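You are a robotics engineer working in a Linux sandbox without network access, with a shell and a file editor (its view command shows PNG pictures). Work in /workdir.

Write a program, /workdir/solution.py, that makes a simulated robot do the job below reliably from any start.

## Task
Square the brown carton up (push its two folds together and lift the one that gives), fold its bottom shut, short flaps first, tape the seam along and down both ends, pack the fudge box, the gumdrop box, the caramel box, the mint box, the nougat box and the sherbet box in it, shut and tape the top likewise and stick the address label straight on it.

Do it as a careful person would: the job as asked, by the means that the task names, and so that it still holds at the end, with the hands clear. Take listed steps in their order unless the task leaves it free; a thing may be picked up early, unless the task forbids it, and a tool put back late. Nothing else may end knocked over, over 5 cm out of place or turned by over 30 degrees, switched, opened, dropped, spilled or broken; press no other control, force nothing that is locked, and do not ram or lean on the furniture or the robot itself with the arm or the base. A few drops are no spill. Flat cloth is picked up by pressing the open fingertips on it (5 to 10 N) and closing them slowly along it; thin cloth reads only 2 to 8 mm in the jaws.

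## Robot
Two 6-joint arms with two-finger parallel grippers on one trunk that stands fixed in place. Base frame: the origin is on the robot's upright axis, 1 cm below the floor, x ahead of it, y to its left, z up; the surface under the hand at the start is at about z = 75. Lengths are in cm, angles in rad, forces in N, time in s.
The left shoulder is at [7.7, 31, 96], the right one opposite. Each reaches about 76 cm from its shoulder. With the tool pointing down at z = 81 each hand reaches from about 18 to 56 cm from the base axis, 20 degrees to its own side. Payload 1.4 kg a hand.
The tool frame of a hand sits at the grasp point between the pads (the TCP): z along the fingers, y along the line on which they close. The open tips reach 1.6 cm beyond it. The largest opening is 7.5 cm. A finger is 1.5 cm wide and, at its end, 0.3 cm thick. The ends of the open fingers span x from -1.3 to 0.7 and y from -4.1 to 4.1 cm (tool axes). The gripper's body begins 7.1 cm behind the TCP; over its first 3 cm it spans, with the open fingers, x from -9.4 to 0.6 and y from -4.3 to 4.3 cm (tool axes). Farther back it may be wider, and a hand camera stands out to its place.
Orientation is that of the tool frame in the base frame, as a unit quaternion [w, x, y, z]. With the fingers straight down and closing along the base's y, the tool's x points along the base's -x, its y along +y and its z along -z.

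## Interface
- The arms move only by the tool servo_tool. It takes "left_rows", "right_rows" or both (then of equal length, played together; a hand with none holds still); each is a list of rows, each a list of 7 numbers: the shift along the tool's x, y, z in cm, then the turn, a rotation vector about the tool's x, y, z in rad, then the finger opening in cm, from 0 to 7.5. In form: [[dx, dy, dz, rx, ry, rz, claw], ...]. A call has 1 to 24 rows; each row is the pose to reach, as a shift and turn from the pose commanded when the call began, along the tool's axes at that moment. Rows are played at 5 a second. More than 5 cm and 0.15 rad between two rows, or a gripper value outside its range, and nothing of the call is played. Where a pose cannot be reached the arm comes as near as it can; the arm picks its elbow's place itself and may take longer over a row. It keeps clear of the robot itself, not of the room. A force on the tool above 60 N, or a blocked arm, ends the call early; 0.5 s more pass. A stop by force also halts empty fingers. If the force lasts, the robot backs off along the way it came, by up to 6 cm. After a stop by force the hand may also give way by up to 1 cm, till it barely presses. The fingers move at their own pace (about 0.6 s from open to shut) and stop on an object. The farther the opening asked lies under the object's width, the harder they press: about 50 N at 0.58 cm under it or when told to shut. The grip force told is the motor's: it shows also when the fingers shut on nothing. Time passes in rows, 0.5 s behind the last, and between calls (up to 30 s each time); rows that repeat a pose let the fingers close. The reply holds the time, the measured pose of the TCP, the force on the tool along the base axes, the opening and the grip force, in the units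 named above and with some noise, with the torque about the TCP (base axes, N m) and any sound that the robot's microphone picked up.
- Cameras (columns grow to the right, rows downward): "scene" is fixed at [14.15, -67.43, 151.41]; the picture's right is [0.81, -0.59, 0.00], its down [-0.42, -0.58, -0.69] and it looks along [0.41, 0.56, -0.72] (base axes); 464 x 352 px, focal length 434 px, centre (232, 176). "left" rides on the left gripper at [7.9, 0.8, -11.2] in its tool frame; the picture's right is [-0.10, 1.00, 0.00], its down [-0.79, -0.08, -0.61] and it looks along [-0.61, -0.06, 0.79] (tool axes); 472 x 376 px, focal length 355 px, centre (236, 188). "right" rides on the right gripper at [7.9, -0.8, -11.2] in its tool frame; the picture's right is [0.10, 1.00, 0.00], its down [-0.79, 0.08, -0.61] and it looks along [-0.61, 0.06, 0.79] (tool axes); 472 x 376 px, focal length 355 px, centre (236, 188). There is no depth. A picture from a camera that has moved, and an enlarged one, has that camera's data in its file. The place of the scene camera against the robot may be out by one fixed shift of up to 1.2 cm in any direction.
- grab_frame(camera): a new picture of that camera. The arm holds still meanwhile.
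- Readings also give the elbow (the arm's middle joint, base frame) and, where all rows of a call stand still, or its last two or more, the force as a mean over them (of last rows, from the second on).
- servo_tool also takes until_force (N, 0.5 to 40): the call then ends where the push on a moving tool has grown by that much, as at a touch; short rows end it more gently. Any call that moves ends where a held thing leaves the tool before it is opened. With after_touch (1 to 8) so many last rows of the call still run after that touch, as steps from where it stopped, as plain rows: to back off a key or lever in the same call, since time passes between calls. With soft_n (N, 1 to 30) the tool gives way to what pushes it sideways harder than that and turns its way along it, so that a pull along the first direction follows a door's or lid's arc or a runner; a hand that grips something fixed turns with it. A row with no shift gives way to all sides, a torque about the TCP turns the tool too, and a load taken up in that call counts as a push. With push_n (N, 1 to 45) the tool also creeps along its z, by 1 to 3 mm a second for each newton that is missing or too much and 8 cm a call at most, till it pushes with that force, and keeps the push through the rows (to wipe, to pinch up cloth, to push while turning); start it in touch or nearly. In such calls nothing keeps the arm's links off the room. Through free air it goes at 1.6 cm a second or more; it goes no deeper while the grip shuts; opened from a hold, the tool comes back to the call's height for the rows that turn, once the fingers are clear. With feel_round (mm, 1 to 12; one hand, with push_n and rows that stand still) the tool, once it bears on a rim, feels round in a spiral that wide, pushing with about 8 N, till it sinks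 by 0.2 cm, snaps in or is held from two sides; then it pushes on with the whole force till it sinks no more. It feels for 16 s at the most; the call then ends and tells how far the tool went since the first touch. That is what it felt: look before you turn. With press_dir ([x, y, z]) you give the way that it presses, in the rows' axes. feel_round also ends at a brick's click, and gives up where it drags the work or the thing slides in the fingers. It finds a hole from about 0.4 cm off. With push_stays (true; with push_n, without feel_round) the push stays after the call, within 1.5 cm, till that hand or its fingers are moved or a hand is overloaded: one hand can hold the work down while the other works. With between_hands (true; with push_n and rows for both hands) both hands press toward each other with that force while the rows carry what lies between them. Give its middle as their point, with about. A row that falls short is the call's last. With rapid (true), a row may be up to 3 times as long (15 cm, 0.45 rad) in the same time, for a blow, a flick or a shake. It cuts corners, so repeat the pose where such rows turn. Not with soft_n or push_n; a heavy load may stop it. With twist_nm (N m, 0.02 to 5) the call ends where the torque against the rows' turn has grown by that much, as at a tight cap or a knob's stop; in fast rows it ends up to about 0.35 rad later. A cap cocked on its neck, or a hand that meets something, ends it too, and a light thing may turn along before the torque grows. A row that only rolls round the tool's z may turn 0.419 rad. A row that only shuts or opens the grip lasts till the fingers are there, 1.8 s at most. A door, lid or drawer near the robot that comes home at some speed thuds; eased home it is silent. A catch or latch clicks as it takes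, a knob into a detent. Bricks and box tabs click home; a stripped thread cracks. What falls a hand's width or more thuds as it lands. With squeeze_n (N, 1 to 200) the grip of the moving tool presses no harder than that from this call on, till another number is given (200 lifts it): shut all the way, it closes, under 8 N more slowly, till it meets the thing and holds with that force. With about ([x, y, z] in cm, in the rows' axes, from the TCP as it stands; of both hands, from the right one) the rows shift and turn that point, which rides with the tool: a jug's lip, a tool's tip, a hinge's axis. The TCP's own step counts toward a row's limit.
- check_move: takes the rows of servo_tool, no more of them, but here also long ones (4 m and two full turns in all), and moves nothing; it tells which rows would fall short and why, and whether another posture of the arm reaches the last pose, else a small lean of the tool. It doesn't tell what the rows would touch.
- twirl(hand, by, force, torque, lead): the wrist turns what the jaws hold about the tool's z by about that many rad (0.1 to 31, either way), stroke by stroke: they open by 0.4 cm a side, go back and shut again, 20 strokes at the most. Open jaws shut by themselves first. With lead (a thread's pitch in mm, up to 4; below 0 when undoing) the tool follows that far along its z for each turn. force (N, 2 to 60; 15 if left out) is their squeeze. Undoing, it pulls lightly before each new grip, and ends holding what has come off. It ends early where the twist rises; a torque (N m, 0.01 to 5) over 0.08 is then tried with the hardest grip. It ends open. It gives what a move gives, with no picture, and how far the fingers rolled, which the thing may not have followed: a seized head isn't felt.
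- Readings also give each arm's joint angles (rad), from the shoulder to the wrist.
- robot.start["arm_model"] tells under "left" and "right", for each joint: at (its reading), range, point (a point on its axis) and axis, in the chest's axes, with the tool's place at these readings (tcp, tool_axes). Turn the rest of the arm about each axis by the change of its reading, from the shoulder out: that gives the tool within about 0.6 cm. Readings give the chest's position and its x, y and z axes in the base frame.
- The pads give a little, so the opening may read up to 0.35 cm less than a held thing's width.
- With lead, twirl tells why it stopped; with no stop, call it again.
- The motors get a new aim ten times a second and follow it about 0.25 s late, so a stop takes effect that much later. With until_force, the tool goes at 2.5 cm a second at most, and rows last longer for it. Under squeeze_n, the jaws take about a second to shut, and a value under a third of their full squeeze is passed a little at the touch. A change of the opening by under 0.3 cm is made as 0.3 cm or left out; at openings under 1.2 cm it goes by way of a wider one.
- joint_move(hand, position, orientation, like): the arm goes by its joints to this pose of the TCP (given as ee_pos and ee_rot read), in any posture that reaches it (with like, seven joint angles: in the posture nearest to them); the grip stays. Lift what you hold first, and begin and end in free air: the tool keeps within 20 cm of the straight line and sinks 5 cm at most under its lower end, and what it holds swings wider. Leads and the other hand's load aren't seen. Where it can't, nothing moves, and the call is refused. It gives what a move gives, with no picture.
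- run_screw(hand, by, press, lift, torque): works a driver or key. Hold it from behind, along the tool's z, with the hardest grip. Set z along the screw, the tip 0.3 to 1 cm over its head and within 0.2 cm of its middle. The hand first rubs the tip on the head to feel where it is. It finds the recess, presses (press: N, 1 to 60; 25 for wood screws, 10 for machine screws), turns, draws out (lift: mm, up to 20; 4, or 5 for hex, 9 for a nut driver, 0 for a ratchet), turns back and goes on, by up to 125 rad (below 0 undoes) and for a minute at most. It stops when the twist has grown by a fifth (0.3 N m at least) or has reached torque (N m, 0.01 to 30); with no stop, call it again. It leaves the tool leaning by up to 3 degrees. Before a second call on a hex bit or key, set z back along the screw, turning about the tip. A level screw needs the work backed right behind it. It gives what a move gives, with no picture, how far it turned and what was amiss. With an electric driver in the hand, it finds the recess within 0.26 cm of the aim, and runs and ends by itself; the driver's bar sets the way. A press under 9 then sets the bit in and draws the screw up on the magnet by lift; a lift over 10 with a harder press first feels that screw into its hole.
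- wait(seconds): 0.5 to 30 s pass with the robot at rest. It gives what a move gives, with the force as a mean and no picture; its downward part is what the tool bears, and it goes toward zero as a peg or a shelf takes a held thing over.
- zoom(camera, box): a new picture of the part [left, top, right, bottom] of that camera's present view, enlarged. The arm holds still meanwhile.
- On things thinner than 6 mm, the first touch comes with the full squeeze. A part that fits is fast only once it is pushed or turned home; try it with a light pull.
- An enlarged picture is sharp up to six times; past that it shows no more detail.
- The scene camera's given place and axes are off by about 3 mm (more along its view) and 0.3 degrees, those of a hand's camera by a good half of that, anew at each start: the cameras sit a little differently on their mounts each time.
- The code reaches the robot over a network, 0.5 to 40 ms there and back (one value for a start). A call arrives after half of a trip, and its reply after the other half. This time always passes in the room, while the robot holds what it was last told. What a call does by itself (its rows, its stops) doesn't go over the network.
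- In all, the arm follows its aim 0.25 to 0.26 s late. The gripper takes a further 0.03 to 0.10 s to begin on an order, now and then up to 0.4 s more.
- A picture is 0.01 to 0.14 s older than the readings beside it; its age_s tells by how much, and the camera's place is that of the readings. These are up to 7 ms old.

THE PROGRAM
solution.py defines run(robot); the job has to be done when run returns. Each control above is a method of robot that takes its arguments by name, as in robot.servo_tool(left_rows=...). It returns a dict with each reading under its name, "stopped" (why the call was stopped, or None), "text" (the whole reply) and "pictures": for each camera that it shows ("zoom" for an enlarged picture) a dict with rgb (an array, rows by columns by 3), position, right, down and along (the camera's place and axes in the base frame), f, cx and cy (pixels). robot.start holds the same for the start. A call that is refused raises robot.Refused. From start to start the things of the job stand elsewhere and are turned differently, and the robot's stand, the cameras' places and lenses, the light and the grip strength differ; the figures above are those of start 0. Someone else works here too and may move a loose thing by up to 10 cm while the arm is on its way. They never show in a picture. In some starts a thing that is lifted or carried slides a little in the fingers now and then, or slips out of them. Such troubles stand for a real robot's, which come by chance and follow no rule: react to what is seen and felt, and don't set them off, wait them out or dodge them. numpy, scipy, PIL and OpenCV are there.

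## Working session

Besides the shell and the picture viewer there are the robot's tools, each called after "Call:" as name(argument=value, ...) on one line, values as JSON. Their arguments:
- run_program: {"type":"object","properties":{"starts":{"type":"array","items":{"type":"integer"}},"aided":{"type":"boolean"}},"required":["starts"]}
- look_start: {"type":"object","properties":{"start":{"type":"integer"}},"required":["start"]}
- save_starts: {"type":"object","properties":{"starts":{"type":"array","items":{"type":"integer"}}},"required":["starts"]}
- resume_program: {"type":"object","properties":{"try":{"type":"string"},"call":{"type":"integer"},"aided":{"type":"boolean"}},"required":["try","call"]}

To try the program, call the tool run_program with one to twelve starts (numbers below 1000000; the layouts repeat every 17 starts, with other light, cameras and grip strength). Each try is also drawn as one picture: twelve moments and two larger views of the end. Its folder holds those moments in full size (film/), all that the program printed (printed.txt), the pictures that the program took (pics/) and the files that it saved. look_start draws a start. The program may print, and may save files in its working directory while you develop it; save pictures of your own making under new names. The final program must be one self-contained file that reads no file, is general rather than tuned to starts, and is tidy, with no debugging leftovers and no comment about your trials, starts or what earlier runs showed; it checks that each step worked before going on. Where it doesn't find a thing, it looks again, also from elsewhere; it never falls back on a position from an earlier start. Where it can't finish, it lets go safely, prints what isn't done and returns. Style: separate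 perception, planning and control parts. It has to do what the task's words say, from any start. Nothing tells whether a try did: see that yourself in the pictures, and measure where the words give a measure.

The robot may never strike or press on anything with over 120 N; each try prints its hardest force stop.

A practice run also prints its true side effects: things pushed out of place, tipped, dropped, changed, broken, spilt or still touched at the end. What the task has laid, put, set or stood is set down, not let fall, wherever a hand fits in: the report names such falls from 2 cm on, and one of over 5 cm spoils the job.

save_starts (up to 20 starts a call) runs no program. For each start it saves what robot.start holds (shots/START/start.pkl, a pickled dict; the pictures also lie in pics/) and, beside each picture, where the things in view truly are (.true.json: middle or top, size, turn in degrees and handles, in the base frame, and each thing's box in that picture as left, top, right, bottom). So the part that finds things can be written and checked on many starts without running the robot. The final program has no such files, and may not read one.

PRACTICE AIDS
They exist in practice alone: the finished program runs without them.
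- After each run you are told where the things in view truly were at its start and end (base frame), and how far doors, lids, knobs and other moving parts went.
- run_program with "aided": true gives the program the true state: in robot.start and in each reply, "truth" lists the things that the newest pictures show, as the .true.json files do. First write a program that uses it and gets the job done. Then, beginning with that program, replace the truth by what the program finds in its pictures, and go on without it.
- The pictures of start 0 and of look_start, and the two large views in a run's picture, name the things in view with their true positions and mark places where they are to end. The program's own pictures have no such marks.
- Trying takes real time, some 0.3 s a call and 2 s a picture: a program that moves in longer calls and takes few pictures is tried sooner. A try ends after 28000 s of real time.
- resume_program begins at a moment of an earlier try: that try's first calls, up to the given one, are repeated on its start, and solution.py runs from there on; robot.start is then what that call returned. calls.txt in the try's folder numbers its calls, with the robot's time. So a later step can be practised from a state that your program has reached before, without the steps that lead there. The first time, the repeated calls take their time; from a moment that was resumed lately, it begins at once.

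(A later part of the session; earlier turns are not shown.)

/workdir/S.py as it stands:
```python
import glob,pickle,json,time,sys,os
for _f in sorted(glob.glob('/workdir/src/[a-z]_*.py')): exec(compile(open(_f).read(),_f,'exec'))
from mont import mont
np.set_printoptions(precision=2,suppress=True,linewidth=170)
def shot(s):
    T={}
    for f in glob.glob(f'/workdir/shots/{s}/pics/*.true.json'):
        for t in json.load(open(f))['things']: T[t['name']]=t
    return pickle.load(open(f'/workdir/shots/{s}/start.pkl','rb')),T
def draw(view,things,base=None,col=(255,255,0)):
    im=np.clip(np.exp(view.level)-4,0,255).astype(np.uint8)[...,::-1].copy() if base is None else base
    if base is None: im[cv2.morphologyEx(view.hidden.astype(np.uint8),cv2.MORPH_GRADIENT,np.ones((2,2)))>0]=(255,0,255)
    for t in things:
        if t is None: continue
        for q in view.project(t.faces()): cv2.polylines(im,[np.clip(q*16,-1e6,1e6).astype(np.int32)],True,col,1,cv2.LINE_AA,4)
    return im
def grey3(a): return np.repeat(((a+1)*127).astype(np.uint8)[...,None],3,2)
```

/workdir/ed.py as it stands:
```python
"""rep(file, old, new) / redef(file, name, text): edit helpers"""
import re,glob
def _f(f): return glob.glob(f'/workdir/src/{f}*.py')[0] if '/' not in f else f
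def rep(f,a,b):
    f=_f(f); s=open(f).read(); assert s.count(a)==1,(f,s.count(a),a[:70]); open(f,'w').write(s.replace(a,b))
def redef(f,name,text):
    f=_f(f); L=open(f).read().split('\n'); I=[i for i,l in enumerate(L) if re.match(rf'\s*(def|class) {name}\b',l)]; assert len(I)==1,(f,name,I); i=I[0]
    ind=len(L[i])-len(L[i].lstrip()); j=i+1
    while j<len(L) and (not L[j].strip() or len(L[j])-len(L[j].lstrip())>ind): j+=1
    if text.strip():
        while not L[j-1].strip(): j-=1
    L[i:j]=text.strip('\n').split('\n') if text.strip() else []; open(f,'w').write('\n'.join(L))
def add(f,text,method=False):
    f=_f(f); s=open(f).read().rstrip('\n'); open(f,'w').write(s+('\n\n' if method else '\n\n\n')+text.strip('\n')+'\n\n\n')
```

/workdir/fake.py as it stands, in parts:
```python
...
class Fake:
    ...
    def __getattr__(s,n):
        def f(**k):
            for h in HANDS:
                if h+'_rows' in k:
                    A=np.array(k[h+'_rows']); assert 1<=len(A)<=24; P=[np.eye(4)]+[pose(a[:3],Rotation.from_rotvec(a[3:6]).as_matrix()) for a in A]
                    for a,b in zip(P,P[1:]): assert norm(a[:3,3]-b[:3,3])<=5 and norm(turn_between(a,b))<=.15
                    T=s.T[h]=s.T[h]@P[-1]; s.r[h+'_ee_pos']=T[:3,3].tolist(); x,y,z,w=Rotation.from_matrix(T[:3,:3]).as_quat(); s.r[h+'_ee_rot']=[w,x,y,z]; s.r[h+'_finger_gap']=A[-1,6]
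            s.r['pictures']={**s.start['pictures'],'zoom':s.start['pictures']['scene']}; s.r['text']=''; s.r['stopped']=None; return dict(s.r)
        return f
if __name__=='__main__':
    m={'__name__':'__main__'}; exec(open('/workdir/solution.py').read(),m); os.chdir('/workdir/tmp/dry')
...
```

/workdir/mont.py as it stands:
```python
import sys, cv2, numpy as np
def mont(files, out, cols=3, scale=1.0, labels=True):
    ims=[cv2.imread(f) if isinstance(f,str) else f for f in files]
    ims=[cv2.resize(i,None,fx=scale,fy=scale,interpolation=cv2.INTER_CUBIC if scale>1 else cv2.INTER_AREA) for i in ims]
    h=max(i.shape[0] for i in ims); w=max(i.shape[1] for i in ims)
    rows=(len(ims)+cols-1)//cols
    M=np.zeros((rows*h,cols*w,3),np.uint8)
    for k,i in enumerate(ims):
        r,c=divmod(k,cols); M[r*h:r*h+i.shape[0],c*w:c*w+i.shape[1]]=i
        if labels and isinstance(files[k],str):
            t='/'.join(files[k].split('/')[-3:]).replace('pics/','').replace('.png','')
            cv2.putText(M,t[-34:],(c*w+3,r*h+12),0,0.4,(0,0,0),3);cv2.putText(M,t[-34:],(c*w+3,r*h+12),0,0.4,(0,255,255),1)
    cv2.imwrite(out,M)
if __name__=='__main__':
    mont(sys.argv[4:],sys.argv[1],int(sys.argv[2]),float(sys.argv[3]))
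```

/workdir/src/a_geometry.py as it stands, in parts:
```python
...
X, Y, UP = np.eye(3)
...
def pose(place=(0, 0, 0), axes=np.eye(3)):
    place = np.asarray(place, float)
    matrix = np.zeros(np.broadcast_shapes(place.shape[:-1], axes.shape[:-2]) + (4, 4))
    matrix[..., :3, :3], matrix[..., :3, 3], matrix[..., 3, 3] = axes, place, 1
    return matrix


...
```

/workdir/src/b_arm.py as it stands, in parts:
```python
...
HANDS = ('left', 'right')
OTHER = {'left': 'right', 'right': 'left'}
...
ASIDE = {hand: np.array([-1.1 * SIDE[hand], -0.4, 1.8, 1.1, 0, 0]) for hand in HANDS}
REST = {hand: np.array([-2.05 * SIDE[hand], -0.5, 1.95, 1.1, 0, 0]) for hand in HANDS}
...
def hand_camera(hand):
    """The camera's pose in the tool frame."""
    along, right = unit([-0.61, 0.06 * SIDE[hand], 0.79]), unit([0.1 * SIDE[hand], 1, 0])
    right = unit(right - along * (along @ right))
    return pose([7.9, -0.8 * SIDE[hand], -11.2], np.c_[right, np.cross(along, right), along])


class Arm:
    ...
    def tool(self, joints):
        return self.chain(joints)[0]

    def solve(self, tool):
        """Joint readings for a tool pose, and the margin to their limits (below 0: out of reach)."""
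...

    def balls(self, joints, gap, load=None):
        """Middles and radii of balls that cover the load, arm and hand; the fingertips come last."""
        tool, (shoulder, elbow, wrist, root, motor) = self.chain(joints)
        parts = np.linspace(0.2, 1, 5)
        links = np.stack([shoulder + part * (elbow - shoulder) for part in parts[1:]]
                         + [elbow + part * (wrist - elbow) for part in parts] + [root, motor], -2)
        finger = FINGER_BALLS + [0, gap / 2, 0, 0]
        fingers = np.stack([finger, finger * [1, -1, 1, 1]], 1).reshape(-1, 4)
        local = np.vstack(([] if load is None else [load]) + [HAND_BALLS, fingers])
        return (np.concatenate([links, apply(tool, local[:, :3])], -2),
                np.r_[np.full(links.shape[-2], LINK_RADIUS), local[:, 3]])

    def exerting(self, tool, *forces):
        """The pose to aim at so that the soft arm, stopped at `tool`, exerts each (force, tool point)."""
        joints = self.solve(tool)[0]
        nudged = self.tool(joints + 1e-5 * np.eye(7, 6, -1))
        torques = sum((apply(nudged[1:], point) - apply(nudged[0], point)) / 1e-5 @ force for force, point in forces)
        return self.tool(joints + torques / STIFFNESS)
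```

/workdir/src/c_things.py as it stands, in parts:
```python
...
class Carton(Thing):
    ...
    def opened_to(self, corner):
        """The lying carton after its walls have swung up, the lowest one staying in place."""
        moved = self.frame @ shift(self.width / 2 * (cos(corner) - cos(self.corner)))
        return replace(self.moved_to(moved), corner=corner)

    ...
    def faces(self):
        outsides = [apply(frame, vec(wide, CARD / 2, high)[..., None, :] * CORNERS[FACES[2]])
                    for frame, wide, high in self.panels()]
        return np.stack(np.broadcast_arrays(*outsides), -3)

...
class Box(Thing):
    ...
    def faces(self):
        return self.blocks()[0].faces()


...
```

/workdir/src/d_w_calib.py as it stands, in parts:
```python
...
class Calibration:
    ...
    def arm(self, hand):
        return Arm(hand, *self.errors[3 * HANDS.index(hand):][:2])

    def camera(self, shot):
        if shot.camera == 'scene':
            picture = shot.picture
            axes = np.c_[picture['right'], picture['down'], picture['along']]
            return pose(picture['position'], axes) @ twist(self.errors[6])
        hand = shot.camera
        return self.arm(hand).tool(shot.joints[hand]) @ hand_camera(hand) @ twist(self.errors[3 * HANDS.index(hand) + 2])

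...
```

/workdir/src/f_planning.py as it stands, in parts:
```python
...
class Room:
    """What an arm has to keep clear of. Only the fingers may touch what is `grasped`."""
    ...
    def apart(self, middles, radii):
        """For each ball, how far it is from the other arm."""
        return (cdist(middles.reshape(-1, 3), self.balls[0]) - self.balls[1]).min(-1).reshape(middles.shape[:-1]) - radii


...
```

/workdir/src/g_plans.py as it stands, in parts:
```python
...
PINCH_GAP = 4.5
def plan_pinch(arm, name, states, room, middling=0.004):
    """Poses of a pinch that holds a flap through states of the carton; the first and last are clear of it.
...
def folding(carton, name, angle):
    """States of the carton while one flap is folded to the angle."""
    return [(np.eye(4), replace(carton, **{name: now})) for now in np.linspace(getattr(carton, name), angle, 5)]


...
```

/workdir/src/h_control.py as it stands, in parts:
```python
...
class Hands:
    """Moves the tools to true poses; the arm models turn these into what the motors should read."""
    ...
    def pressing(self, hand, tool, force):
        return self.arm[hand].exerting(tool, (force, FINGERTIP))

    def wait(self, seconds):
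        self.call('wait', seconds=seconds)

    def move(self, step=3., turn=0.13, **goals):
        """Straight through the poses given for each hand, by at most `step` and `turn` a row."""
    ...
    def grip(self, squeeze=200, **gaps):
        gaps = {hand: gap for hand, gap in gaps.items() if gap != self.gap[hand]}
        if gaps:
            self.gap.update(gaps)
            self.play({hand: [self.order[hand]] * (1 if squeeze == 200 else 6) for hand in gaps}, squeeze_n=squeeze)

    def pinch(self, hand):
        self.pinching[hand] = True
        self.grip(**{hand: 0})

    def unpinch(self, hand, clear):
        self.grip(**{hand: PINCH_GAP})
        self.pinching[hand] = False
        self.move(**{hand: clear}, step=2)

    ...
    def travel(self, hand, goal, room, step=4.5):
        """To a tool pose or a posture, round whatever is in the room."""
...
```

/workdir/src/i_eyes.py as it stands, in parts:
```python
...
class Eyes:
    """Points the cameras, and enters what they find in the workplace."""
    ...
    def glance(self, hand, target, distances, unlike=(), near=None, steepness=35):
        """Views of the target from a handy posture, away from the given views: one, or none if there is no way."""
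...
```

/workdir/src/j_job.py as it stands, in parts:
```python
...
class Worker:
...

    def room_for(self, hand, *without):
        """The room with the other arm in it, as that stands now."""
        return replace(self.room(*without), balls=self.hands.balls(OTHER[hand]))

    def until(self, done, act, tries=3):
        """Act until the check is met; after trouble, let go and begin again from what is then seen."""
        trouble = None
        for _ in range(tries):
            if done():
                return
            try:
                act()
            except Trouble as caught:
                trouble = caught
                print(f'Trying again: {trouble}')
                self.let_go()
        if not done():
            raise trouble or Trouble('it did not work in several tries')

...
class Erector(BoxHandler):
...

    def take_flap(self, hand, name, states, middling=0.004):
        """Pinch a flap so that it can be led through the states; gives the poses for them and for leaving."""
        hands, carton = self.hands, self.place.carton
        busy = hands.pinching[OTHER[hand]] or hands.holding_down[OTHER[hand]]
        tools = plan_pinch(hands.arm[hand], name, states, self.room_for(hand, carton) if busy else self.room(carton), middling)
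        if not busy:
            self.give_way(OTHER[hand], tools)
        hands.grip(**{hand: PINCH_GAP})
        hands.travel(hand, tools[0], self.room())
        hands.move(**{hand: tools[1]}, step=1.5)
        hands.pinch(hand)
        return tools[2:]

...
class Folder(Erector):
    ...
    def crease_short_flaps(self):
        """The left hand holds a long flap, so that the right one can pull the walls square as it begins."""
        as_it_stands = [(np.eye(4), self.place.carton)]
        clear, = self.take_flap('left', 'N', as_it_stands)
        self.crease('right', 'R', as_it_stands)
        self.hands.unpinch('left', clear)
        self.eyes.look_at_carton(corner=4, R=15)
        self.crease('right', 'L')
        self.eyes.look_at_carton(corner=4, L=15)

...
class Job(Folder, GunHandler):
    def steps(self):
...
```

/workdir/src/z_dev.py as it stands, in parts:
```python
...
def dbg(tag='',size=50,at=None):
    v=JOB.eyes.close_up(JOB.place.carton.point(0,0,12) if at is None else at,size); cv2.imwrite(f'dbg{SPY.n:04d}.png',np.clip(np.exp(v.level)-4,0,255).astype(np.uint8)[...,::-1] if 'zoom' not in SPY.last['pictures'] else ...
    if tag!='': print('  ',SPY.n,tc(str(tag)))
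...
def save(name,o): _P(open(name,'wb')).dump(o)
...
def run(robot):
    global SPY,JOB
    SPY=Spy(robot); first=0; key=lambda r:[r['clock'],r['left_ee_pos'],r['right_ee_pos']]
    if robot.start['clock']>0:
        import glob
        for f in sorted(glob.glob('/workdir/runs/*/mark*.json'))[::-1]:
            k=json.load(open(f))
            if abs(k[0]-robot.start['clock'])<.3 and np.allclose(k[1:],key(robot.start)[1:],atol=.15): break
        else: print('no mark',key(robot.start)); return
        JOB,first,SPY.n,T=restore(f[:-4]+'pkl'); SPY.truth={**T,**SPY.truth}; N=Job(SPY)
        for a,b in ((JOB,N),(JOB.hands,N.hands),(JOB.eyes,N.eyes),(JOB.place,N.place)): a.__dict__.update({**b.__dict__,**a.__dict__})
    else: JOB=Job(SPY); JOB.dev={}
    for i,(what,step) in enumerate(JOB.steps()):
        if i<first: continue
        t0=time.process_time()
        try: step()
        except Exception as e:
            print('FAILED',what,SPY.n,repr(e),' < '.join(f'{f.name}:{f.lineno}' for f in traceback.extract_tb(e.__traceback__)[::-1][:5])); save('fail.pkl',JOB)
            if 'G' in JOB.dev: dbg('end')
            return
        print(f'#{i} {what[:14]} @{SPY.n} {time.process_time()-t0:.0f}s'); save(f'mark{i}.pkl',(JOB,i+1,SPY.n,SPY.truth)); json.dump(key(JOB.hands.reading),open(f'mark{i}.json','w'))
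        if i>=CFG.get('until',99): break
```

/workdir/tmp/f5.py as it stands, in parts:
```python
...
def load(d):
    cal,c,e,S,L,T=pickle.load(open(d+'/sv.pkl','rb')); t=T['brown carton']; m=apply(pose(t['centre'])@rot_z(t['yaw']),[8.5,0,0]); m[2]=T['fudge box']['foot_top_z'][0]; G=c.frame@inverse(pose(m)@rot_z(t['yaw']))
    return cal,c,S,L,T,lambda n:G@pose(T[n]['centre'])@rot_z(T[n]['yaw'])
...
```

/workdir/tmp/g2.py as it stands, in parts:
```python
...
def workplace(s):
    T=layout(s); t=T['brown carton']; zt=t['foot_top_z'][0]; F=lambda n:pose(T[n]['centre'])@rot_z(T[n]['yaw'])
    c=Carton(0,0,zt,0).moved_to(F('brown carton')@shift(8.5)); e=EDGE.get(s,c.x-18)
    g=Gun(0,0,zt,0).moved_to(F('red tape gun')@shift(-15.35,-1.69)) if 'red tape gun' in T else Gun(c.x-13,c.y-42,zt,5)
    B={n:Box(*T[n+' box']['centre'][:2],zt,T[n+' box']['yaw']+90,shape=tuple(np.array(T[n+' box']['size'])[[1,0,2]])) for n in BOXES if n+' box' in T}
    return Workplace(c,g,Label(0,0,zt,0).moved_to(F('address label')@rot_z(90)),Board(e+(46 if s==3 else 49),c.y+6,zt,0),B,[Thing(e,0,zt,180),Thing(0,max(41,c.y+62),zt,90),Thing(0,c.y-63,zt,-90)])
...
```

```bash
cd /workdir && export PYTHONPATH=$PYTHONPATH:. ; python3 - <<'E'
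from ed import *
redef('j_','take_flap','''
    def take_flap(self, hand, tools):
        """Begin a planned pinch; gives the poses that remain."""
        hands = self.hands
        self.give_way(OTHER[hand], tools)
        hands.grip(**{hand: PINCH_GAP})
        hands.travel(hand, tools[0], self.room())
        hands.move(**{hand: tools[1]}, step=1.5)
        hands.pinch(hand)
        return tools[2:]
''')
redef('j_','give_way','')
redef('j_','room_for','''
    def room_for(self, hand, *without):
        """The room with the other arm in it, if that has to stay where it is."""
        other = OTHER[hand]
        return replace(self.room(*without), balls=self.hands.balls(other) if self.hands.busy(other) else ())

    def give_way(self, hand, tools):
        """Take an idle hand out of the way of the other one's poses."""
        hands = self.hands
        if not hands.busy(hand) and Room(0, balls=hands.balls(hand)).apart(*hands.arm[OTHER[hand]].swept(tools)).min() < 6:
            hands.travel(hand, ASIDE[hand], self.room())
''')
rep('b_','''    def exerting(''','''    def swept(self, tools, gap=0., load=None):
        """The balls of all these tool poses together."""
        middles, radii = self.balls(self.solve(np.reshape(tools, (-1, 4, 4)))[0], gap, load)
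        return middles.reshape(-1, 3), np.tile(radii, len(middles))

    def exerting(''')
rep('h_','''    def balls(''','''    def busy(self, hand):
        return self.pinching[hand] or self.holding_down[hand]

    def balls(''')
redef('j_','crease','''
    def plan_crease(self, hand, name, carton):
        """Take the flap where it is, bring the carton into the given state, bend the flap and ease it back."""
        states = folding(carton, name, self.CREASE)
        states = [(np.eye(4), self.place.carton), *states, states[-2]]
        return plan_pinch(self.hands.arm[hand], name, states, self.room_for(hand, self.place.carton))

    def crease(self, hand, name, carton=None):
        hands, carton = self.hands, carton or self.place.carton
        *tools, back, clear = self.take_flap(hand, self.plan_crease(hand, name, carton))
        hands.move(**{hand: [hands.pressing(hand, tool, -3 * UP) for tool in tools]}, step=1, turn=0.07); dbg('creased ' + name)
        hands.wait(3)
        hands.move(**{hand: back}, step=1)
        self.place.carton = replace(carton, **{name: 0.6 * self.CREASE})
        hands.unpinch(hand, clear)
''')
rep('j_','''        as_it_stands = [(np.eye(4), self.place.carton)]
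        clear, = self.take_flap('left', 'N', as_it_stands)
        self.crease('right', 'R', as_it_stands)
''','''        carton, arms = self.place.carton, self.hands.arm
        square = carton.opened_to(90)
        room = replace(self.room(carton), balls=arms['right'].swept(self.plan_crease('right', 'R', square), PINCH_GAP))
        clear, = self.take_flap('left', plan_pinch(arms['left'], 'N', [(np.eye(4), carton)], room))
        self.crease('right', 'R', square)
''')
E
cat > dry.py <<'E'
"""kinematic dry run with perfect perception: dry.py [layouts] (from=step)"""
from tmp.g2 import *
import S, traceback
from fake import Fake
from multiprocessing import Pool
S.dbg=lambda *a,**k:None; OUT=[]; S.print=lambda *a,**k:OUT.append(' '.join(map(str,a))) if str(a[0]).startswith(('Trying','!')) else None
class V:
    def __init__(s,F): s.frame=F
Eyes.view=lambda s,cam,box=None:V(s.hands.tool(cam)@hand_camera(cam))
Eyes.still_there=lambda *a:True
def lac(s,hands=HANDS,**k):
    c=s.place.carton; v=[]
    for h in hands:
        if not s.hands.busy(h) and s.hands.load[h] is None: v+=s.glance(h,c.faces().reshape(-1,3).mean(0),(36,52),v) or OUT.append('noview') or []
    return c
Eyes.look_at_carton=lac
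def lf(s,thing,find,hands,height):
    v=[]
    for h in hands: v+=s.glance(h,thing.faces().reshape(-1,3).mean(0),np.add((18,30),height),v,steepness=30)
    if not v: OUT.append('noview '+type(thing).__name__)
    return thing
Eyes.look_for=lf
exec(open('/workdir/tmp/dry_more.py').read())
_op=Hands.opening
def opening(s,h):
    fr=sys._getframe(1); n=fr.f_code.co_name
    return fr.f_locals['box'].size[1] if 'box' in fr.f_locals else 2.1 if 'gun' in n else .3 if n=='pinch' else _op(s,h)
Hands.opening=opening
def one(n):
    del OUT[:]; R=Fake(n%17); J=S.JOB=Job(R); P=workplace(n); J.place.__dict__.update(P.__dict__); J.eyes.overview=V(pose(R.start['pictures']['scene']['position'])); J.dev={}; t0=time.time(); what=''
    try:
        for h in HANDS: J.hands.travel(h,REST[h],Room(84))
        J.eyes.survey=lambda:None
        for i,(what,step) in enumerate(J.steps()): step()
    except Exception as e: OUT.append(f'FAILED {what} {e!r} '+' < '.join(f'{f.name}:{f.lineno}' for f in traceback.extract_tb(e.__traceback__)[::-1][:5])); J.hands.robot=None; del J.eyes.survey; J.eyes.overview=None; save(f'tmp/dry/fail{n}.pkl',J)
    return f'{n} {f(J.spot) if J.spot else ""} {time.time()-t0:.0f}s '+'; '.join(dict.fromkeys(OUT)).replace('Trying again: ','~')
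if __name__=='__main__':
    for o in Pool(2).imap(one,[int(a) for a in sys.argv[1:]] or range(17)): print(o,flush=True)
E
touch tmp/dry_more.py; ./build; export OMP_NUM_THREADS=1 OPENBLAS_NUM_THREADS=1; python3 dry.py
```

```text
0 (48,-10,-55) 0s FAILED look over the table Trouble("a goal is out of the left arm's reach") travel:114 < feel_height:70 < survey:63 < one:34
1 (47,-10,-50) 1s ~no way to move the box; FAILED make room Trouble('no way to move the box') best_of:56 < plan_transfer:173 < move_box:101 < <lambda>:116 < <lambda>:46
2 (46,0,-60) 2s FAILED stand it up Trouble("a goal is out of the left arm's reach") travel:114 < stand_up:270 < one:34
3 (46,-10,-55) 0s FAILED look over the table Trouble("a goal is out of the right arm's reach") travel:114 < feel_height:70 < survey:63 < one:34
4 (46,-10,-55) 5s 
5 (46,-10,-55) 4s 
6 (47,-8,-50) 4s 
7 (42,-14,-65) 5s 
8 (44,-12,-60) 0s FAILED look over the table Trouble("a goal is out of the left arm's reach") travel:114 < feel_height:70 < survey:63 < one:34
9 (48,-10,-50) 0s FAILED look over the table Trouble("a goal is out of the left arm's reach") travel:114 < feel_height:70 < survey:63 < one:34
10 (48,-10,-55) 0s FAILED look over the table Trouble("a goal is out of the left arm's reach") travel:114 < feel_height:70 < survey:63 < one:34
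11 (44,-12,-60) 1s ~no way to move the box; FAILED make room Trouble('no way to move the box') best_of:56 < plan_transfer:173 < move_box:101 < <lambda>:116 < <lambda>:46
12 (46,-10,-55) 0s FAILED look over the table Trouble("a goal is out of the left arm's reach") travel:114 < feel_height:70 < survey:63 < one:34
13 (46,-10,-55) 4s 
14 (52,-2,-55) 0s FAILED look over the table Trouble("a goal is out of the left arm's reach") travel:114 < feel_height:70 < survey:63 < one:34
15 (42,-2,-65) 4s 
16 (46,-10,-55) 1s ~no way to move the box; FAILED make room Trouble('no way to move the box') best_of:56 < plan_transfer:173 < move_box:101 < <lambda>:116 < <lambda>:46
```

```bash
cd /workdir && ls && wc -l src/*
```

```text
S.py
__pycache__
build
dev.json
dm
dry.py
dry2.py
dv.py
ed.py
exp
fake.py
mk
mont.py
pics
runs
shots
show
solution.py
src
start0
tmp
   147 src/a_geometry.py
   104 src/b_arm.py
   201 src/c_things.py
   210 src/d_vision.py
   100 src/d_w_calib.py
   179 src/e_find.py
   152 src/f_planning.py
   205 src/g_plans.py
   126 src/h_control.py
   170 src/i_eyes.py
   362 src/j_job.py
    86 src/z_dev.py
  2042 total
```

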